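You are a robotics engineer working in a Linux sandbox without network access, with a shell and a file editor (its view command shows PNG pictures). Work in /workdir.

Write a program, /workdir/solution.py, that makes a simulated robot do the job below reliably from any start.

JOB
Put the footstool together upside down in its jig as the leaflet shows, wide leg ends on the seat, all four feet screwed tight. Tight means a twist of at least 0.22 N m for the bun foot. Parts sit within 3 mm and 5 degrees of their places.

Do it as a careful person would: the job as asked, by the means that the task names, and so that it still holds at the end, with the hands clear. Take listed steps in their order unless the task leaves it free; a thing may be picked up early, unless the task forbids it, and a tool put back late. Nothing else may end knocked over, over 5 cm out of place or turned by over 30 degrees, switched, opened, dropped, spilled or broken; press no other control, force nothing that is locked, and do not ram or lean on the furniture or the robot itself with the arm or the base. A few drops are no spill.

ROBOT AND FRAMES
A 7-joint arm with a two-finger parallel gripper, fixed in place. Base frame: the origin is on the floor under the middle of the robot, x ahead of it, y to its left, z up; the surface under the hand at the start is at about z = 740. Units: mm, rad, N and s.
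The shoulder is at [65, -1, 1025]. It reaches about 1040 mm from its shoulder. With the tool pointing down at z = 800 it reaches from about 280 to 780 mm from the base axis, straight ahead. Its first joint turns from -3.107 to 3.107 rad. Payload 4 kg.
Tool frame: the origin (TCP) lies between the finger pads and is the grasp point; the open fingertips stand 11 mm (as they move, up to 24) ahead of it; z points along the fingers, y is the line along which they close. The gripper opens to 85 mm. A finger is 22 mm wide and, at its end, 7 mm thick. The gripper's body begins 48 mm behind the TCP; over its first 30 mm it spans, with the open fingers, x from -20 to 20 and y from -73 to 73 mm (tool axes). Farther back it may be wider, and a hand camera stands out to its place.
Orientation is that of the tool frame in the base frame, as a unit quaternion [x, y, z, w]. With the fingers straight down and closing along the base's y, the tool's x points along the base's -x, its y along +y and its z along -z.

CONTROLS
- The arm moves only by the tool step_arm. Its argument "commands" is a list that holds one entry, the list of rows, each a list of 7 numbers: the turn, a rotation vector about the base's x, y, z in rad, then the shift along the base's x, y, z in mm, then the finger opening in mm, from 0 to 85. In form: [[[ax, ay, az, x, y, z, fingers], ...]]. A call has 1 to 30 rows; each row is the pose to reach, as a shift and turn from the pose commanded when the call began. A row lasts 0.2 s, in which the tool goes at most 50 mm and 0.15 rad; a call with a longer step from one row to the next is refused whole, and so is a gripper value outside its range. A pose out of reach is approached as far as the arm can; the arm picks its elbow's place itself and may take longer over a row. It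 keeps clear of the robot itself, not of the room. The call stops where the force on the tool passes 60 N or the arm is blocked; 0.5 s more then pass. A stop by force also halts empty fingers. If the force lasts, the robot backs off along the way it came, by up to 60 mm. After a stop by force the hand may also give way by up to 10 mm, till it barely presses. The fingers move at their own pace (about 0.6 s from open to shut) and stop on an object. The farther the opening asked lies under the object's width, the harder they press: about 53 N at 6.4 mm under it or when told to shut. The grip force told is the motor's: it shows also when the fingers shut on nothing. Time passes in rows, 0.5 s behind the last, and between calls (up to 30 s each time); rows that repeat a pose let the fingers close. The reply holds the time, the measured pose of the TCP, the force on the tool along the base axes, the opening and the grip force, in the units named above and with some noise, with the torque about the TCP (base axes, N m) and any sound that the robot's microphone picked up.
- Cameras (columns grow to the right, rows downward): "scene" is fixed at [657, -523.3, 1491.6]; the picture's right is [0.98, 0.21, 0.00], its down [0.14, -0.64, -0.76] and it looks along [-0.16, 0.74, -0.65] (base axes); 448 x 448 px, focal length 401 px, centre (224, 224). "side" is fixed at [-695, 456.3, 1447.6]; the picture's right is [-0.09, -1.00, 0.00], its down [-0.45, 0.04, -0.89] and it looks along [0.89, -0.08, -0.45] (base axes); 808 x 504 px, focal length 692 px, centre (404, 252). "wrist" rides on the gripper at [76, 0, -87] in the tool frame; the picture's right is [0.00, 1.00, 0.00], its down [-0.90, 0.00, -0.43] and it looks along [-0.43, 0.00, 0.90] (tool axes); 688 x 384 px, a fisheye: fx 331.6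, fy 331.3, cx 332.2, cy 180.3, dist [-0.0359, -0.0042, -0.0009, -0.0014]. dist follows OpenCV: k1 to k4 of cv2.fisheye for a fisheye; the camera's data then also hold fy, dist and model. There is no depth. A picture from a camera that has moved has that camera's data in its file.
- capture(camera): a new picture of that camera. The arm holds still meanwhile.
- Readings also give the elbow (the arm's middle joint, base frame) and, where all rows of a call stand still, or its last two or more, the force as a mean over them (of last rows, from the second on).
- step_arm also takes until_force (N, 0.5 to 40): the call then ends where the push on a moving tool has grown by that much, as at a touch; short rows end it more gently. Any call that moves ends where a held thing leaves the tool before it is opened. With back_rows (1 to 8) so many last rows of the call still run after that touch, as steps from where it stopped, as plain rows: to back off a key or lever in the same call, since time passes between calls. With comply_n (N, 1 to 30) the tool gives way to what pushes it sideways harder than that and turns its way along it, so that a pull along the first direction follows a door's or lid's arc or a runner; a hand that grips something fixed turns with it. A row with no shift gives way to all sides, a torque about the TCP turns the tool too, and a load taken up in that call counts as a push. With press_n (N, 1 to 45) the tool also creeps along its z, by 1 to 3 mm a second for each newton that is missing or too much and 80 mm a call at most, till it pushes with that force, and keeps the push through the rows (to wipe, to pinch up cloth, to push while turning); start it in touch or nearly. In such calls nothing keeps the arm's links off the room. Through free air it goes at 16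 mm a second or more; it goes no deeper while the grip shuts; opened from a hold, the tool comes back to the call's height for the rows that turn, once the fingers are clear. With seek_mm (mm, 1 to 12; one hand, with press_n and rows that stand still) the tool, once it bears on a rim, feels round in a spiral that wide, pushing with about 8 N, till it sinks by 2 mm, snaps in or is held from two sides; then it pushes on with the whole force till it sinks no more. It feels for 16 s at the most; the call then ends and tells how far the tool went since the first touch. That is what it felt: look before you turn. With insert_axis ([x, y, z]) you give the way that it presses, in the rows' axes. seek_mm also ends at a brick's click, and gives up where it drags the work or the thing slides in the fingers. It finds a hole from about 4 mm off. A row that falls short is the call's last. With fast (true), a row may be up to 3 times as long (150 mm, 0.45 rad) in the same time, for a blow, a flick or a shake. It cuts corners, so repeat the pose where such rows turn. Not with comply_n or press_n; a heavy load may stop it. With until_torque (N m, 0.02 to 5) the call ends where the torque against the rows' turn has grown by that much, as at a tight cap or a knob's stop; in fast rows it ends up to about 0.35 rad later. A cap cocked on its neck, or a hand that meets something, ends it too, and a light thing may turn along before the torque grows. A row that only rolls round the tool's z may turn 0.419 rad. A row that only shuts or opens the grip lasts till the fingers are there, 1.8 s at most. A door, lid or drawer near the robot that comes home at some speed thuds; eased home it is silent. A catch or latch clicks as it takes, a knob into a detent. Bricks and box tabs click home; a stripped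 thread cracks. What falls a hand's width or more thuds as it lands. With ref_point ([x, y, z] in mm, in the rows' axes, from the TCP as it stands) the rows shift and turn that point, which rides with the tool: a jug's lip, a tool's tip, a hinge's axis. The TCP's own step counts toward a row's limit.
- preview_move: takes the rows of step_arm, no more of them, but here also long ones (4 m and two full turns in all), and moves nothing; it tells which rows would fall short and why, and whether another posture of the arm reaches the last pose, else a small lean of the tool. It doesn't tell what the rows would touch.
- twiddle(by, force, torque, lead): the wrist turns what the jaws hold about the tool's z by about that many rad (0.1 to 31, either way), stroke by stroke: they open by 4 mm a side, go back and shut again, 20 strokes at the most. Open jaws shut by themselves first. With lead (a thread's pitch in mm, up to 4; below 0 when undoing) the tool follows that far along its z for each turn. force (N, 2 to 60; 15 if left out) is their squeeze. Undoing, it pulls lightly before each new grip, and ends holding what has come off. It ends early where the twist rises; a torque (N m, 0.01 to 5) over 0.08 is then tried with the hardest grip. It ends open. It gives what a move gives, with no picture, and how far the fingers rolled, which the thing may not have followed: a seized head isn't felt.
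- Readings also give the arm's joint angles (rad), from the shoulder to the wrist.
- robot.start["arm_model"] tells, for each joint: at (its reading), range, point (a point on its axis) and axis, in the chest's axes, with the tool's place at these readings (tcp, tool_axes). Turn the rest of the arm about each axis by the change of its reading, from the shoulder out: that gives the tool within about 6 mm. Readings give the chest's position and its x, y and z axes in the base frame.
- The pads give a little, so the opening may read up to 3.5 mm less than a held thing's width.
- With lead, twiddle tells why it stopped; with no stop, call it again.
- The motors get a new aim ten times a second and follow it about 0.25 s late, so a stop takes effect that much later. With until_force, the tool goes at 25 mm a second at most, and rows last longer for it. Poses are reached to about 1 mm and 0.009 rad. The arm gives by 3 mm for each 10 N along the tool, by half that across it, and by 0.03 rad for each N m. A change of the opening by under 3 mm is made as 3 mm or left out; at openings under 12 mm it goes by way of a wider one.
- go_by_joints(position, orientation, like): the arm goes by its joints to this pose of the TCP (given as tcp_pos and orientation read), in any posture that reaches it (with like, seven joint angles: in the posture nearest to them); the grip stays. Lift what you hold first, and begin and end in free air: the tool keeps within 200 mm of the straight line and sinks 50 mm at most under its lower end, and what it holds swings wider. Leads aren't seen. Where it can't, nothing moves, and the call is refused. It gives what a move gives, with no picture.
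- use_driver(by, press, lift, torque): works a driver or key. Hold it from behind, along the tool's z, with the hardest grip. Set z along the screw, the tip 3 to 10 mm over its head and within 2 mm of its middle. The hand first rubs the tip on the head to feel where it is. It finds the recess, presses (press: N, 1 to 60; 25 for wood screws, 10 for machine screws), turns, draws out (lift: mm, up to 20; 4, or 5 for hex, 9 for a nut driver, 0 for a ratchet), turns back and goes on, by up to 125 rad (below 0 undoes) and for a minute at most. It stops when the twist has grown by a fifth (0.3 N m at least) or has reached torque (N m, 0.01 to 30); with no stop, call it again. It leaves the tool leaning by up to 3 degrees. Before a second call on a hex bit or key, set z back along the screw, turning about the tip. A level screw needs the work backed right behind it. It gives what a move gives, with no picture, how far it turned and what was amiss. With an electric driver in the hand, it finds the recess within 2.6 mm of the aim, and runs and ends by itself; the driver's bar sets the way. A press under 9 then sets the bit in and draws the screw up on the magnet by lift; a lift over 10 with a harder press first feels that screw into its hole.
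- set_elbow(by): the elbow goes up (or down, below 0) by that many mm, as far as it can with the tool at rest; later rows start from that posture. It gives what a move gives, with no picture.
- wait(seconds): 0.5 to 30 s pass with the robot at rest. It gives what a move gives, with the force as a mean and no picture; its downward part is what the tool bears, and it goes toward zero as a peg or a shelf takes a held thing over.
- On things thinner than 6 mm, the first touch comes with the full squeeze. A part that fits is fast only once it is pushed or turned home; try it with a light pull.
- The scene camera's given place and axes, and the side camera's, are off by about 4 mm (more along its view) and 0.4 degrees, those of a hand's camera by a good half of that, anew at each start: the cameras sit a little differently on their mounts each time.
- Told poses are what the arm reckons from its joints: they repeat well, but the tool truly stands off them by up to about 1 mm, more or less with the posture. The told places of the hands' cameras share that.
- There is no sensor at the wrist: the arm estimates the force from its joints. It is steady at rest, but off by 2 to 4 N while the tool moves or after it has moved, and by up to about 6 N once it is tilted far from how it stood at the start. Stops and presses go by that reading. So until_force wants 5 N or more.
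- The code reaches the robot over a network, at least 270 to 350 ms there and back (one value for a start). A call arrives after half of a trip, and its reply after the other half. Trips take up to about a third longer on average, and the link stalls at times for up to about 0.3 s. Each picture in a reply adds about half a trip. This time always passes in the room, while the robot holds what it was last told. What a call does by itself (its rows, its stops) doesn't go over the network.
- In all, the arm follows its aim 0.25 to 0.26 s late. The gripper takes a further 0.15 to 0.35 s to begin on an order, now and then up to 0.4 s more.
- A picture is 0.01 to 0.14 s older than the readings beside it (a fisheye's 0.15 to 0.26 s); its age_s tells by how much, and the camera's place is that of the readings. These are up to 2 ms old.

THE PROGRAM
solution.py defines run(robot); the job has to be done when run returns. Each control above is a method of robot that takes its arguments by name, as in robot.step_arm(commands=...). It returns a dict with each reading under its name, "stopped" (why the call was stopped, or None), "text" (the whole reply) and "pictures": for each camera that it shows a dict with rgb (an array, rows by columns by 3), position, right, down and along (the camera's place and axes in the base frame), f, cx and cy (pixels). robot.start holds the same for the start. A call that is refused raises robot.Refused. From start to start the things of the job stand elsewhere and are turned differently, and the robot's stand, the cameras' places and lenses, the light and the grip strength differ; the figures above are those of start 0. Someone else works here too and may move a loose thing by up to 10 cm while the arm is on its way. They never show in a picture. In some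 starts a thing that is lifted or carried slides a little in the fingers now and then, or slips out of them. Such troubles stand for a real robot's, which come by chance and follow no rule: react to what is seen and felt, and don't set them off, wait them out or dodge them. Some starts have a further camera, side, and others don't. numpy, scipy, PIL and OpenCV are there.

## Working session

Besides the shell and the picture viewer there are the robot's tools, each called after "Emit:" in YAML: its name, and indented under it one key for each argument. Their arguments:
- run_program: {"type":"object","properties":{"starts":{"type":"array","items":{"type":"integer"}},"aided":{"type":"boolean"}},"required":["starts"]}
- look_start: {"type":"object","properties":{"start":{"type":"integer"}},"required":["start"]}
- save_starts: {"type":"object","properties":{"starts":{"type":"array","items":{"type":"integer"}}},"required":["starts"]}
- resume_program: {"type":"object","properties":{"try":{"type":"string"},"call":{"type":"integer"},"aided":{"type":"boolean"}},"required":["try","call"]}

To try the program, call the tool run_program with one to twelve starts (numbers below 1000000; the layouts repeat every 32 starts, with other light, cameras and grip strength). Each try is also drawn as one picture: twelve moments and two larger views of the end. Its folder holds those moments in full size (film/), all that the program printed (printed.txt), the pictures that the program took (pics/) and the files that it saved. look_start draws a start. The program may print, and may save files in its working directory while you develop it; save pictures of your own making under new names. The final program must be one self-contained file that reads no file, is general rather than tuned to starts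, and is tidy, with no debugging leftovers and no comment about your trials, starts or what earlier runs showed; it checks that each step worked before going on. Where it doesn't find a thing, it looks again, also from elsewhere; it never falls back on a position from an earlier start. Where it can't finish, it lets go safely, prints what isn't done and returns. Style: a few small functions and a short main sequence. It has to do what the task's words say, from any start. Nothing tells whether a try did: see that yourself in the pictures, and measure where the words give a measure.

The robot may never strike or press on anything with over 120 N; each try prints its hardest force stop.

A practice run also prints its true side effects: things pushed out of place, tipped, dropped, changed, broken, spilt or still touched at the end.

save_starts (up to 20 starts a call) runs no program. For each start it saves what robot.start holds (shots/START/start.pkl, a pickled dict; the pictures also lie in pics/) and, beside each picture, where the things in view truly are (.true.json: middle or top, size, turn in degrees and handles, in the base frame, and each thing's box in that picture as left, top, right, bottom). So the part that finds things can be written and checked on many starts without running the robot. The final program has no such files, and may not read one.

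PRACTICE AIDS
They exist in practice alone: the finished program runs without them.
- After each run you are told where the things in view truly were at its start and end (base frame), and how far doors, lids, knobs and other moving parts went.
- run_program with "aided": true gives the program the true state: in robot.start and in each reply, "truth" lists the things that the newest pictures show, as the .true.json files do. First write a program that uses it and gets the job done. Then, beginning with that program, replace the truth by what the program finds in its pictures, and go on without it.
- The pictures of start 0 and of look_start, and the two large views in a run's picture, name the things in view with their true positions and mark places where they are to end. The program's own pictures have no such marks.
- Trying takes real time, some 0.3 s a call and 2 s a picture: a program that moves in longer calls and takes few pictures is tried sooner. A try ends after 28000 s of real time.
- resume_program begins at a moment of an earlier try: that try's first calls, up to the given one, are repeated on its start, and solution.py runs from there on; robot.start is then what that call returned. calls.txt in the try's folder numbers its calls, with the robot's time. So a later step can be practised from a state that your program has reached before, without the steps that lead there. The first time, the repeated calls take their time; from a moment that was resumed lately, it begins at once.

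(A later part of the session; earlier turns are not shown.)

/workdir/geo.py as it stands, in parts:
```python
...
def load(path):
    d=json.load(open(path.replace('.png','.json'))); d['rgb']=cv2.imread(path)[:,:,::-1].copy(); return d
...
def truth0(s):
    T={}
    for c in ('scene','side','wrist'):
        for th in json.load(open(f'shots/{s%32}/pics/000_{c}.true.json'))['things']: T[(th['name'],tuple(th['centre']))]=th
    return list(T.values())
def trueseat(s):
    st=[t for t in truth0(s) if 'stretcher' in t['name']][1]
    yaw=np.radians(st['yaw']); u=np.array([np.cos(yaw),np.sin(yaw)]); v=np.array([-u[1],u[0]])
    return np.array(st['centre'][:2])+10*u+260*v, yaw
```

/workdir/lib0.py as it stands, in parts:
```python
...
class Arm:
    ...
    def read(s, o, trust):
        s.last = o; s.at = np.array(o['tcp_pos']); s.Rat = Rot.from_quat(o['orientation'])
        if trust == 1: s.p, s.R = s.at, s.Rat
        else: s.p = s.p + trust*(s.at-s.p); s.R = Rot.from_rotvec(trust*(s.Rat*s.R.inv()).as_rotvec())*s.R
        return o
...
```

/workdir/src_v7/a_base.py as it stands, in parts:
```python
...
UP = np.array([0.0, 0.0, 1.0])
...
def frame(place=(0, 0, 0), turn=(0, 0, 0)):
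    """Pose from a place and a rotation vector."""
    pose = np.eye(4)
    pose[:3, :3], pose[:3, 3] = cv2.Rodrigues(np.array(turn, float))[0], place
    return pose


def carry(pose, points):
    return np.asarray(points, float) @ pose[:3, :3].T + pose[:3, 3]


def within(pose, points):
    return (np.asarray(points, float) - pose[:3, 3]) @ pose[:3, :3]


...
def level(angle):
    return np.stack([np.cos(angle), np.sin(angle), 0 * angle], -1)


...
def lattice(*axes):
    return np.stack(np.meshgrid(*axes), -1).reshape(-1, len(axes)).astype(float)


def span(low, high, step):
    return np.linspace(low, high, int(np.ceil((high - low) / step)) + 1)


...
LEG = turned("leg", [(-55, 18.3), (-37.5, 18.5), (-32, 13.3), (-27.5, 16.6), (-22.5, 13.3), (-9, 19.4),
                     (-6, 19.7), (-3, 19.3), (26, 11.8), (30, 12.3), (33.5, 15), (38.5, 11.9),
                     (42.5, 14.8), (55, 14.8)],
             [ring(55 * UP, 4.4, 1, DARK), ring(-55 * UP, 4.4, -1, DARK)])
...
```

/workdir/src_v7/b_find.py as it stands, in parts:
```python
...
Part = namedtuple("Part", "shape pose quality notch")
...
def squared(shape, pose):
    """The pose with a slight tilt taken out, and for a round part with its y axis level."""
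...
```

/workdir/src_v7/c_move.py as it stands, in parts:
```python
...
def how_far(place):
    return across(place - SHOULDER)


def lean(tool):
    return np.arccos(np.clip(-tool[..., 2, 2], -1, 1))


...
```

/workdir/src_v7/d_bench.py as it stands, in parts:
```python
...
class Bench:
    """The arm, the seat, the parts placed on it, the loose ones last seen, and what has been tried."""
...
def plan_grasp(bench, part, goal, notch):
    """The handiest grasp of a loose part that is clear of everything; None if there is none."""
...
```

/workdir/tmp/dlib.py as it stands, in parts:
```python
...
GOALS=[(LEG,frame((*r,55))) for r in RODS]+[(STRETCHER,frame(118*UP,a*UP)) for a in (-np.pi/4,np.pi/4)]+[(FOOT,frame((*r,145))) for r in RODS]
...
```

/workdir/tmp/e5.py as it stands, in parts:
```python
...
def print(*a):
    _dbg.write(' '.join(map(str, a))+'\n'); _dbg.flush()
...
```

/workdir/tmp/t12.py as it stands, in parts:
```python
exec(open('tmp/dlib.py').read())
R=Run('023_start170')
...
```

View /workdir/tmp/a.png

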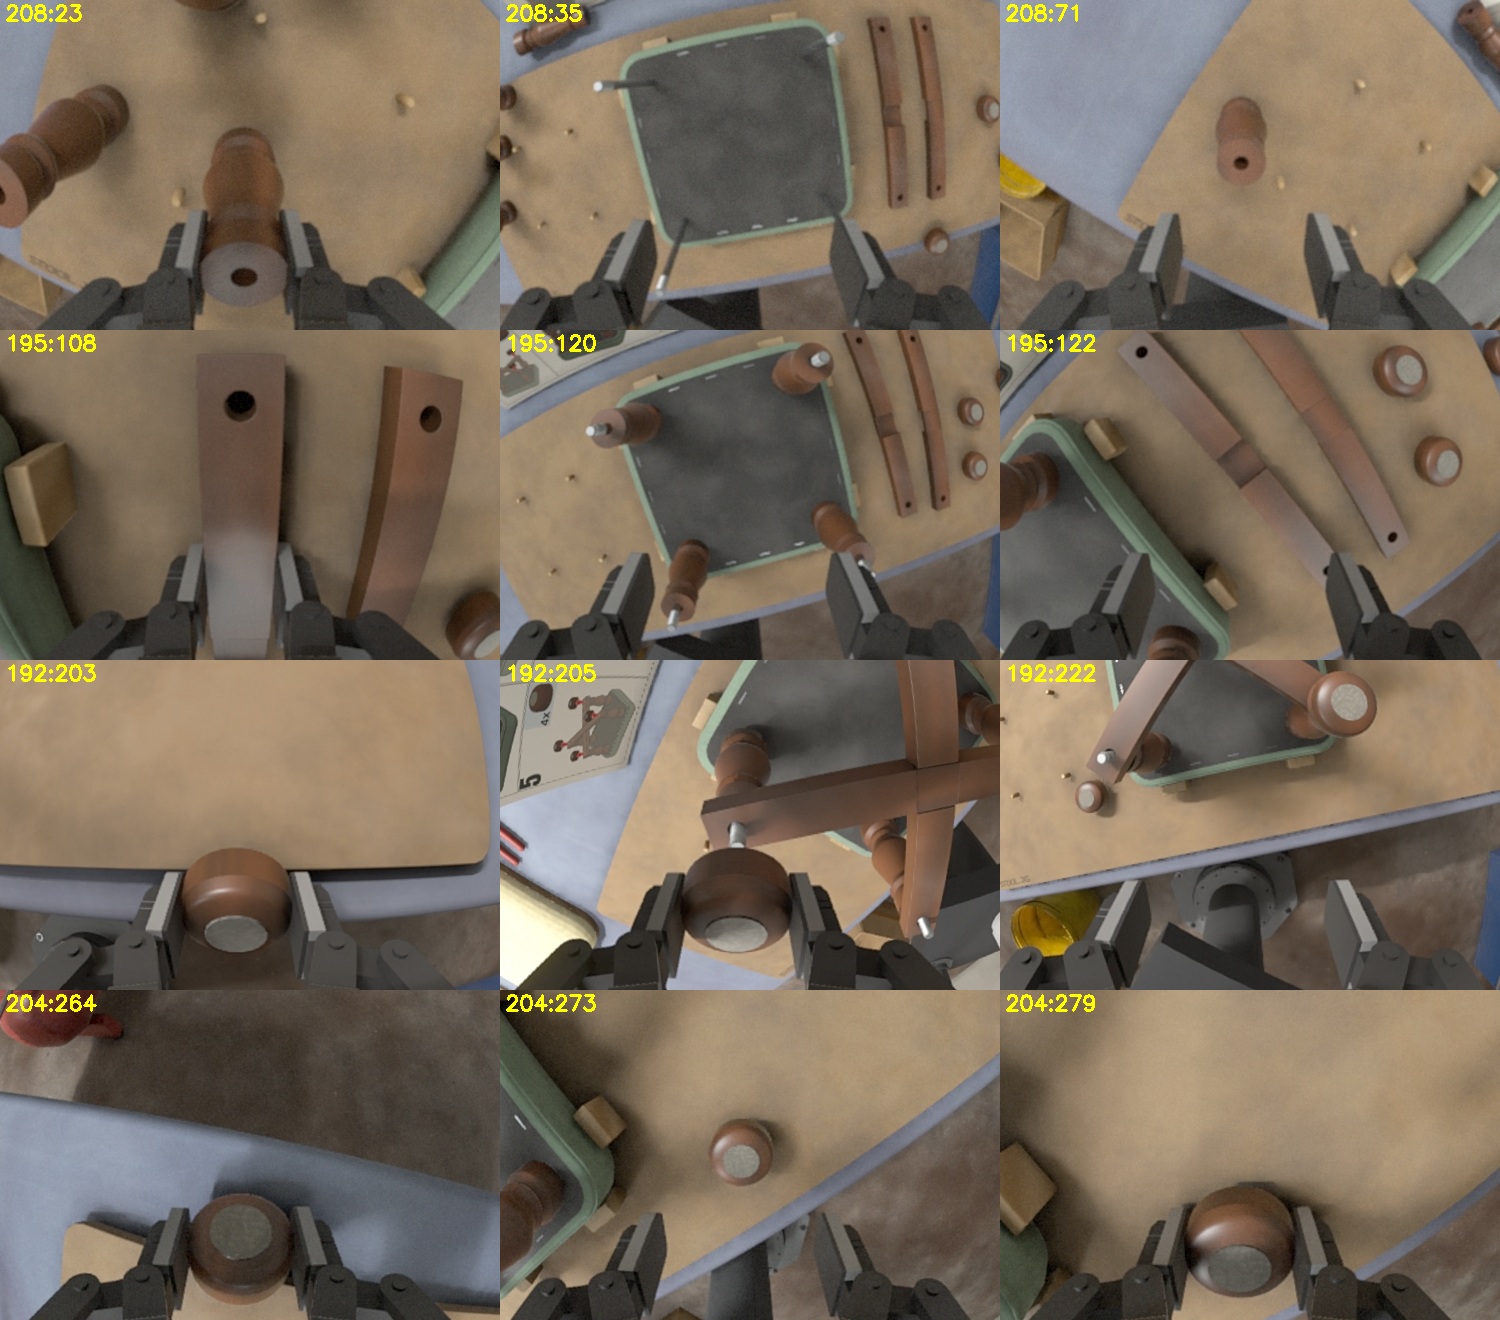

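Emit:
run_program:
  starts: [198,205,210,211,213,214,215,217,218,219,220,222]

```text
start 198: the program ran to its end; ended at 781 s after 304 calls; force stops 0; side effects: none; picture: runs/025_start198/film.png
truly, at the start (base frame, mm): turned stool leg middle [191.0, 447.0, 807.0], turned -78.0 degrees; turned stool leg middle [438.0, 604.0, 759.0], turned 136.0 degrees; turned stool leg middle [232.0, 298.0, 807.0], turned -111.0 degrees; turned stool leg middle [293.0, 530.0, 807.0], turned -35.0 degrees; notched stretcher middle [619.0, 88.0, 760.0], turned 45.0 degrees; notched stretcher middle [665.0, 42.0, 760.0], turned 45.0 degrees; bun foot middle [594.0, -129.0, 766.0], turned 115.0 degrees; bun foot middle [760.0, -81.0, 766.0], turned -96.0 degrees; bun foot middle [677.0, -184.0, 766.0], turned -141.0 degrees; bun foot middle [835.0, -28.0, 766.0], turned -55.0 degrees
truly, at the end (base frame, mm): turned stool leg middle [486.0, 123.0, 863.0], turned -136.0 degrees; turned stool leg middle [378.0, 237.0, 863.0], turned 171.0 degrees; turned stool leg middle [599.0, 233.0, 863.0], turned -142.0 degrees; turned stool leg middle [491.0, 345.0, 863.0], turned -57.0 degrees; notched stretcher middle [489.0, 235.0, 926.0], turned -1.0 degrees; notched stretcher middle [489.0, 235.0, 926.0], turned 89.0 degrees; bun foot middle [599.0, 232.0, 948.0], turned 126.0 degrees; bun foot middle [491.0, 345.0, 948.0], turned -51.0 degrees; bun foot middle [486.0, 124.0, 948.0], turned -104.0 degrees; bun foot middle [378.0, 236.0, 948.0], turned -30.0 degrees; padded stool top middle [488.0, 234.0, 850.0], turned -46.0 degrees; stool jig middle [467.0, 212.0, 761.0], turned -45.0 degrees
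The footstool is assembled and its feet are tight.

start 205: the program ran to its end; ended at 952 s after 375 calls; force stops 0; side effects: none; picture: runs/025_start205/film.png
truly, at the start (base frame, mm): turned stool leg middle [223.0, 363.0, 807.0], turned 0.0 degrees; turned stool leg middle [442.0, 619.0, 759.0], turned 140.0 degrees; turned stool leg middle [130.0, 348.0, 807.0], turned -88.0 degrees; turned stool leg middle [304.0, 488.0, 807.0], turned -178.0 degrees; notched stretcher middle [583.0, 124.0, 760.0], turned 45.0 degrees; notched stretcher middle [629.0, 78.0, 760.0], turned 45.0 degrees; bun foot middle [575.0, -131.0, 766.0], turned -161.0 degrees; bun foot middle [681.0, 14.0, 766.0], turned -97.0 degrees; bun foot middle [773.0, -64.0, 757.0], turned 154.0 degrees; bun foot middle [746.0, 53.0, 766.0], turned 110.0 degrees; padded stool top middle [452.0, 269.0, 850.0], turned -45.0 degrees; stool jig middle [431.0, 248.0, 761.0], turned -45.0 degrees
truly, at the end (base frame, mm): turned stool leg middle [562.0, 269.0, 863.0], turned -34.0 degrees; turned stool leg middle [341.0, 271.0, 863.0], turned 41.0 degrees; turned stool leg middle [451.0, 160.0, 863.0], turned -151.0 degrees; turned stool leg middle [453.0, 381.0, 863.0], turned 164.0 degrees; notched stretcher middle [452.0, 270.0, 926.0], turned 180.0 degrees; notched stretcher middle [452.0, 270.0, 926.0], turned 89.0 degrees; bun foot middle [451.0, 160.0, 948.0], turned -137.0 degrees; bun foot middle [562.0, 269.0, 948.0], turned -98.0 degrees; bun foot middle [341.0, 271.0, 948.0], turned -144.0 degrees; bun foot middle [453.0, 380.0, 948.0], turned 156.0 degrees; padded stool top middle [452.0, 270.0, 850.0], turned -45.0 degrees; stool jig middle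 [431.0, 248.0, 761.0], turned -45.0 degrees
The footstool is assembled and its feet are tight.

start 210: the program ran to its end; ended at 721 s after 273 calls; force stops 0; side effects: none; picture: runs/025_start210/film.png
truly, at the start (base frame, mm): turned stool leg middle [281.0, 184.0, 807.0], turned 101.0 degrees; turned stool leg middle [502.0, 179.0, 807.0], turned -115.0 degrees; turned stool leg middle [431.0, 264.0, 807.0], turned -170.0 degrees; turned stool leg middle [568.0, 174.0, 807.0], turned 0.0 degrees; notched stretcher middle [450.0, -275.0, 760.0], turned 0.0 degrees; notched stretcher middle [450.0, -340.0, 760.0], turned 0.0 degrees; bun foot middle [239.0, -314.0, 761.0], turned -168.0 degrees; bun foot middle [473.0, -491.0, 766.0], turned 4.0 degrees; bun foot middle [436.0, -408.0, 766.0], turned -26.0 degrees; bun foot middle [625.0, -456.0, 759.0], turned -60.0 degrees; padded stool top middle [460.0, -80.0, 850.0], turned -90.0 degrees; stool jig middle [430.0, -80.0, 761.0], turned -90.0 degrees; footstool leaflet middle [764.0, -104.0, 873.0], turned -81.0 degrees
truly, at the end (base frame, mm): turned stool leg middle [538.0, -160.0, 863.0], turned 63.0 degrees; turned stool leg middle [538.0, -3.0, 863.0], turned -137.0 degrees; turned stool leg middle [381.0, -158.0, 863.0], turned 125.0 degrees; turned stool leg middle [382.0, -1.0, 863.0], turned -20.0 degrees; notched stretcher middle [460.0, -81.0, 926.0], turned -45.0 degrees; notched stretcher middle [460.0, -80.0, 926.0], turned 45.0 degrees; bun foot middle [539.0, -3.0, 948.0], turned 174.0 degrees; bun foot middle [537.0, -159.0, 948.0], turned 3.0 degrees; bun foot middle [381.0, -158.0, 948.0], turned -11.0 degrees; bun foot middle [383.0, -2.0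, 948.0], turned -32.0 degrees; padded stool top middle [460.0, -81.0, 850.0], turned -90.0 degrees; stool jig middle [430.0, -80.0, 761.0], turned -90.0 degrees
The footstool is assembled and its feet are tight.

start 211: the program ran to its end; ended at 698 s after 266 calls; force stops 0; side effects: none; picture: runs/025_start211/film.png
truly, at the start (base frame, mm): turned stool leg middle [165.0, 342.0, 807.0], turned -108.0 degrees; turned stool leg middle [384.0, 545.0, 807.0], turned -91.0 degrees; turned stool leg middle [256.0, 400.0, 807.0], turned 49.0 degrees; turned stool leg middle [332.0, 460.0, 807.0], turned -139.0 degrees; notched stretcher middle [619.0, 89.0, 760.0], turned 45.0 degrees; notched stretcher middle [665.0, 43.0, 760.0], turned 45.0 degrees; bun foot middle [687.0, -24.0, 766.0], turned -166.0 degrees; bun foot middle [578.0, -125.0, 766.0], turned -20.0 degrees; bun foot middle [677.0, -143.0, 766.0], turned 136.0 degrees; bun foot middle [793.0, -38.0, 766.0], turned 105.0 degrees; padded stool top middle [488.0, 234.0, 850.0], turned -45.0 degrees; stool jig middle [467.0, 212.0, 761.0], turned -45.0 degrees
truly, at the end (base frame, mm): turned stool leg middle [485.0, 123.0, 863.0], turned -166.0 degrees; turned stool leg middle [374.0, 234.0, 863.0], turned -136.0 degrees; turned stool leg middle [595.0, 233.0, 863.0], turned 14.0 degrees; turned stool leg middle [485.0, 343.0, 863.0], turned -153.0 degrees; notched stretcher middle [486.0, 234.0, 926.0], turned 0.0 degrees; notched stretcher middle [486.0, 234.0, 926.0], turned 90.0 degrees; bun foot middle [485.0, 123.0, 948.0], turned -154.0 degrees; bun foot middle [375.0, 234.0, 948.0], turned 7.0 degrees; bun foot middle [596.0, 233.0, 948.0], turned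 144.0 degrees; bun foot middle [486.0, 344.0, 948.0], turned 142.0 degrees; padded stool top middle [485.0, 233.0, 850.0], turned -45.0 degrees; stool jig middle [467.0, 212.0, 761.0], turned -45.0 degrees
The footstool is assembled and its feet are tight.

start 213: the program ran to its end; ended at 697 s after 270 calls; force stops 0; side effects: none; picture: runs/025_start213/film.png
truly, at the start (base frame, mm): turned stool leg middle [121.0, 591.0, 807.0], turned -22.0 degrees; turned stool leg middle [320.0, 627.0, 807.0], turned -55.0 degrees; turned stool leg middle [100.0, 496.0, 807.0], turned -152.0 degrees; turned stool leg middle [261.0, 601.0, 807.0], turned -45.0 degrees; notched stretcher middle [583.0, 195.0, 760.0], turned 45.0 degrees; notched stretcher middle [629.0, 149.0, 760.0], turned 45.0 degrees; bun foot middle [598.0, -29.0, 766.0], turned -167.0 degrees; bun foot middle [489.0, 22.0, 766.0], turned -116.0 degrees; bun foot middle [689.0, -17.0, 766.0], turned -86.0 degrees; bun foot middle [789.0, 60.0, 766.0], turned 54.0 degrees
truly, at the end (base frame, mm): turned stool leg middle [450.0, 229.0, 863.0], turned -76.0 degrees; turned stool leg middle [341.0, 341.0, 863.0], turned -78.0 degrees; turned stool leg middle [562.0, 338.0, 863.0], turned 152.0 degrees; turned stool leg middle [454.0, 449.0, 863.0], turned -72.0 degrees; notched stretcher middle [452.0, 340.0, 926.0], turned -1.0 degrees; notched stretcher middle [452.0, 340.0, 926.0], turned 89.0 degrees; bun foot middle [562.0, 338.0, 948.0], turned -165.0 degrees; bun foot middle [450.0, 230.0, 948.0], turned -96.0 degrees; bun foot middle [453.0, 450.0, 948.0], turned -49.0 degrees; bun foot middle [341.0, 342.0, 948.0], turned 70.0 degrees; padded stool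 top middle [452.0, 340.0, 850.0], turned -46.0 degrees; stool jig middle [431.0, 318.0, 761.0], turned -45.0 degrees
The footstool is assembled and its feet are tight.

start 214: the program ran to its end; ended at 698 s after 262 calls; force stops 0; side effects: none; picture: runs/025_start214/film.png
truly, at the start (base frame, mm): turned stool leg middle [55.0, 526.0, 807.0], turned 165.0 degrees; turned stool leg middle [275.0, 558.0, 807.0], turned -174.0 degrees; turned stool leg middle [172.0, 511.0, 807.0], turned -28.0 degrees; turned stool leg middle [357.0, 620.0, 807.0], turned 16.0 degrees; notched stretcher middle [548.0, 230.0, 760.0], turned 45.0 degrees; notched stretcher middle [594.0, 184.0, 760.0], turned 45.0 degrees; bun foot middle [727.0, 7.0, 754.0], turned 49.0 degrees; bun foot middle [600.0, 50.0, 766.0], turned 104.0 degrees; bun foot middle [466.0, 42.0, 766.0], turned 174.0 degrees; bun foot middle [769.0, 106.0, 766.0], turned -147.0 degrees
truly, at the end (base frame, mm): turned stool leg middle [525.0, 373.0, 863.0], turned 119.0 degrees; turned stool leg middle [416.0, 484.0, 863.0], turned 179.0 degrees; turned stool leg middle [414.0, 263.0, 863.0], turned -76.0 degrees; turned stool leg middle [305.0, 375.0, 863.0], turned 11.0 degrees; notched stretcher middle [415.0, 374.0, 926.0], turned 0.0 degrees; notched stretcher middle [415.0, 373.0, 926.0], turned 90.0 degrees; bun foot middle [305.0, 374.0, 948.0], turned 86.0 degrees; bun foot middle [526.0, 373.0, 948.0], turned 112.0 degrees; bun foot middle [415.0, 263.0, 948.0], turned -167.0 degrees; bun foot middle [416.0, 484.0, 948.0], turned -93.0 degrees; padded stool top middle [415.0, 374.0, 850.0], turned -45.0 degrees; stool jig middle [396.0, 354.0, 761.0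], turned -45.0 degrees
The footstool is assembled and its feet are tight.

start 215: the program ran to its end; ended at 787 s after 288 calls; force stops 0; side effects: none; picture: runs/025_start215/film.png
truly, at the start (base frame, mm): turned stool leg middle [401.0, 429.0, 807.0], turned 66.0 degrees; turned stool leg middle [512.0, 503.0, 807.0], turned -135.0 degrees; turned stool leg middle [273.0, 463.0, 807.0], turned -46.0 degrees; turned stool leg middle [440.0, 480.0, 807.0], turned 151.0 degrees; notched stretcher middle [725.0, 124.0, 760.0], turned 45.0 degrees; notched stretcher middle [771.0, 78.0, 760.0], turned 45.0 degrees; bun foot middle [773.0, -111.0, 766.0], turned -115.0 degrees; bun foot middle [862.0, -5.0, 766.0], turned 55.0 degrees; bun foot middle [643.0, -58.0, 766.0], turned 146.0 degrees; bun foot middle [986.0, 77.0, 766.0], turned -3.0 degrees
truly, at the end (base frame, mm): turned stool leg middle [592.0, 157.0, 863.0], turned 28.0 degrees; turned stool leg middle [482.0, 268.0, 863.0], turned -153.0 degrees; turned stool leg middle [703.0, 267.0, 863.0], turned -81.0 degrees; turned stool leg middle [593.0, 378.0, 863.0], turned 132.0 degrees; notched stretcher middle [593.0, 268.0, 926.0], turned 0.0 degrees; notched stretcher middle [593.0, 268.0, 926.0], turned 90.0 degrees; bun foot middle [592.0, 158.0, 948.0], turned -103.0 degrees; bun foot middle [593.0, 378.0, 948.0], turned 68.0 degrees; bun foot middle [703.0, 267.0, 948.0], turned 153.0 degrees; bun foot middle [482.0, 268.0, 948.0], turned 22.0 degrees; padded stool top middle [593.0, 268.0, 850.0], turned -45.0 degrees; stool jig middle [573.0, 248.0, 761.0], turned -45.0 degrees
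The footstool is assembled and its feet are tight.

start 217: the program ran to its end; ended at 789 s after 299 calls; force stops 0; side effects: none; picture: runs/025_start217/film.png
truly, at the start (base frame, mm): turned stool leg middle [99.0, 558.0, 807.0], turned -85.0 degrees; turned stool leg middle [319.0, 542.0, 807.0], turned 122.0 degrees; turned stool leg middle [143.0, 351.0, 807.0], turned 71.0 degrees; turned stool leg middle [287.0, 629.0, 807.0], turned -102.0 degrees; notched stretcher middle [548.0, 159.0, 760.0], turned 45.0 degrees; notched stretcher middle [594.0, 113.0, 760.0], turned 45.0 degrees; bun foot middle [440.0, -1.0, 766.0], turned -32.0 degrees; bun foot middle [518.0, -109.0, 761.0], turned -92.0 degrees; bun foot middle [632.0, -83.0, 766.0], turned -63.0 degrees; bun foot middle [754.0, 52.0, 766.0], turned -15.0 degrees
truly, at the end (base frame, mm): turned stool leg middle [417.0, 416.0, 863.0], turned -126.0 degrees; turned stool leg middle [416.0, 195.0, 863.0], turned 87.0 degrees; turned stool leg middle [528.0, 305.0, 863.0], turned 24.0 degrees; turned stool leg middle [307.0, 306.0, 863.0], turned -125.0 degrees; notched stretcher middle [418.0, 306.0, 926.0], turned 0.0 degrees; notched stretcher middle [418.0, 306.0, 926.0], turned 90.0 degrees; bun foot middle [418.0, 416.0, 948.0], turned -8.0 degrees; bun foot middle [307.0, 306.0, 948.0], turned -111.0 degrees; bun foot middle [527.0, 305.0, 948.0], turned -64.0 degrees; bun foot middle [417.0, 195.0, 948.0], turned -9.0 degrees; padded stool top middle [417.0, 305.0, 850.0], turned -45.0 degrees; stool jig middle [396.0, 283.0, 761.0], turned -45.0 degrees
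The footstool is assembled and its feet are tight.

start 218: the program ran to its end; ended at 714 s after 266 calls; force stops 0; side effects: none; picture: runs/025_start218/film.png
truly, at the start (base frame, mm): turned stool leg middle [68.0, 604.0, 807.0], turned -104.0 degrees; turned stool leg middle [284.0, 614.0, 807.0], turned -31.0 degrees; turned stool leg middle [63.0, 458.0, 807.0], turned -25.0 degrees; turned stool leg middle [234.0, 690.0, 807.0], turned -89.0 degrees; notched stretcher middle [513.0, 195.0, 760.0], turned 45.0 degrees; notched stretcher middle [559.0, 149.0, 760.0], turned 45.0 degrees; bun foot middle [567.0, 2.0, 766.0], turned -126.0 degrees; bun foot middle [405.0, 32.0, 766.0], turned -175.0 degrees; bun foot middle [668.0, -44.0, 754.0], turned -121.0 degrees; bun foot middle [739.0, 151.0, 766.0], turned -69.0 degrees; padded stool top middle [382.0, 340.0, 850.0], turned -45.0 degrees; stool jig middle [360.0, 318.0, 761.0], turned -45.0 degrees
truly, at the end (base frame, mm): turned stool leg middle [491.0, 337.0, 863.0], turned -149.0 degrees; turned stool leg middle [382.0, 449.0, 863.0], turned -42.0 degrees; turned stool leg middle [380.0, 228.0, 863.0], turned -85.0 degrees; turned stool leg middle [270.0, 340.0, 863.0], turned -106.0 degrees; notched stretcher middle [381.0, 338.0, 926.0], turned -1.0 degrees; notched stretcher middle [381.0, 339.0, 926.0], turned 90.0 degrees; bun foot middle [491.0, 338.0, 948.0], turned -113.0 degrees; bun foot middle [382.0, 449.0, 948.0], turned -136.0 degrees; bun foot middle [380.0, 228.0, 948.0], turned -88.0 degrees; bun foot middle [270.0, 339.0, 948.0], turned -23.0 degrees; padded stool top middle [381.0, 339.0, 850.0], turned -45.0 degrees; stool jig middle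 [360.0, 318.0, 761.0], turned -45.0 degrees
The footstool is assembled and its feet are tight.

start 219: the program ran to its end; ended at 744 s after 256 calls; force stops 0; side effects: none; picture: runs/025_start219/film.png
truly, at the start (base frame, mm): turned stool leg middle [106.0, 515.0, 807.0], turned 147.0 degrees; turned stool leg middle [320.0, 554.0, 807.0], turned 32.0 degrees; turned stool leg middle [133.0, 334.0, 807.0], turned 45.0 degrees; turned stool leg middle [280.0, 636.0, 807.0], turned 165.0 degrees; notched stretcher middle [548.0, 159.0, 760.0], turned 45.0 degrees; notched stretcher middle [594.0, 113.0, 760.0], turned 45.0 degrees; bun foot middle [683.0, 12.0, 766.0], turned 132.0 degrees; bun foot middle [741.0, -46.0, 754.0], turned -176.0 degrees; bun foot middle [481.0, -38.0, 766.0], turned 27.0 degrees; bun foot middle [819.0, 61.0, 759.0], turned 13.0 degrees; padded stool top middle [417.0, 304.0, 850.0], turned -45.0 degrees; stool jig middle [396.0, 283.0, 761.0], turned -45.0 degrees
truly, at the end (base frame, mm): turned stool leg middle [418.0, 414.0, 863.0], turned 107.0 degrees; turned stool leg middle [528.0, 304.0, 863.0], turned 43.0 degrees; turned stool leg middle [544.0, 410.0, 763.0], turned -134.0 degrees; turned stool leg middle [416.0, 193.0, 863.0], turned 20.0 degrees; notched stretcher middle [548.0, 159.0, 760.0], turned 45.0 degrees; notched stretcher middle [594.0, 113.0, 760.0], turned 45.0 degrees; bun foot middle [683.0, 12.0, 766.0], turned 132.0 degrees; bun foot middle [741.0, -46.0, 754.0], turned -176.0 degrees; bun foot middle [481.0, -38.0, 766.0], turned 27.0 degrees; bun foot middle [819.0, 61.0, 759.0], turned 14.0 degrees; padded stool top middle [418.0, 304.0, 850.0], turned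 -45.0 degrees; stool jig middle [396.0, 283.0, 761.0], turned -45.0 degrees; footstool leaflet middle [609.0, 500.0, 873.0], turned -47.0 degrees
Not done: setting the legs on their rods, and what follows it.

start 220: the program ran to its end; ended at 698 s after 266 calls; force stops 0; side effects: none; picture: runs/025_start220/film.png
truly, at the start (base frame, mm): turned stool leg middle [294.0, 521.0, 807.0], turned -78.0 degrees; turned stool leg middle [375.0, 598.0, 807.0], turned 125.0 degrees; turned stool leg middle [197.0, 376.0, 807.0], turned 48.0 degrees; turned stool leg middle [307.0, 617.0, 807.0], turned 118.0 degrees; notched stretcher middle [619.0, 159.0, 760.0], turned 45.0 degrees; notched stretcher middle [665.0, 113.0, 760.0], turned 45.0 degrees; bun foot middle [582.0, -77.0, 766.0], turned 83.0 degrees; bun foot middle [675.0, -90.0, 766.0], turned -108.0 degrees; bun foot middle [739.0, 82.0, 766.0], turned -45.0 degrees; bun foot middle [821.0, 46.0, 766.0], turned -59.0 degrees; padded stool top middle [488.0, 304.0, 850.0], turned -45.0 degrees; stool jig middle [467.0, 283.0, 761.0], turned -45.0 degrees
truly, at the end (base frame, mm): turned stool leg middle [485.0, 193.0, 863.0], turned -114.0 degrees; turned stool leg middle [486.0, 414.0, 863.0], turned 108.0 degrees; turned stool leg middle [596.0, 303.0, 863.0], turned 7.0 degrees; turned stool leg middle [375.0, 305.0, 863.0], turned 95.0 degrees; notched stretcher middle [486.0, 304.0, 926.0], turned 0.0 degrees; notched stretcher middle [486.0, 305.0, 926.0], turned 90.0 degrees; bun foot middle [485.0, 194.0, 948.0], turned 115.0 degrees; bun foot middle [596.0, 303.0, 948.0], turned -96.0 degrees; bun foot middle [486.0, 414.0, 948.0], turned -10.0 degrees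; bun foot middle [375.0, 305.0, 948.0], turned -23.0 degrees; padded stool top middle [486.0, 304.0, 850.0], turned -45.0 degrees; stool jig middle [467.0, 283.0, 761.0], turned -45.0 degrees
The footstool is assembled and its feet are tight.

start 222: the program ran to its end; ended at 852 s after 348 calls; force stops 0; side effects: none; picture: runs/025_start222/film.png
truly, at the start (base frame, mm): turned stool leg middle [178.0, 365.0, 807.0], turned 126.0 degrees; turned stool leg middle [310.0, 482.0, 807.0], turned 12.0 degrees; turned stool leg middle [213.0, 424.0, 807.0], turned -111.0 degrees; turned stool leg middle [435.0, 626.0, 759.0], turned -41.0 degrees; notched stretcher middle [583.0, 124.0, 760.0], turned 45.0 degrees; notched stretcher middle [629.0, 78.0, 760.0], turned 45.0 degrees; bun foot middle [588.0, -73.0, 766.0], turned -99.0 degrees; bun foot middle [697.0, -91.0, 766.0], turned 94.0 degrees; bun foot middle [788.0, -58.0, 754.0], turned -29.0 degrees; bun foot middle [851.0, 22.0, 759.0], turned 54.0 degrees; padded stool top middle [452.0, 269.0, 850.0], turned -45.0 degrees; stool jig middle [431.0, 248.0, 761.0], turned -45.0 degrees
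truly, at the end (base frame, mm): turned stool leg middle [562.0, 267.0, 863.0], turned 84.0 degrees; turned stool leg middle [452.0, 377.0, 863.0], turned -6.0 degrees; turned stool leg middle [451.0, 157.0, 863.0], turned -171.0 degrees; turned stool leg middle [343.0, 268.0, 863.0], turned 123.0 degrees; notched stretcher middle [453.0, 267.0, 926.0], turned 0.0 degrees; notched stretcher middle [452.0, 267.0, 926.0], turned 90.0 degrees; bun foot middle [562.0, 267.0, 948.0], turned -84.0 degrees; bun foot middle [452.0, 157.0, 948.0], turned 117.0 degrees; bun foot middle [452.0, 378.0, 948.0], turned 38.0 degrees; bun foot middle [342.0, 268.0, 948.0], turned 69.0 degrees; padded stool top middle [452.0, 268.0, 850.0], turned -45.0 degrees; stool jig middle [431.0, 248.0, 761.0], turned -45.0 degrees
The footstool is assembled and its feet are tight.
```

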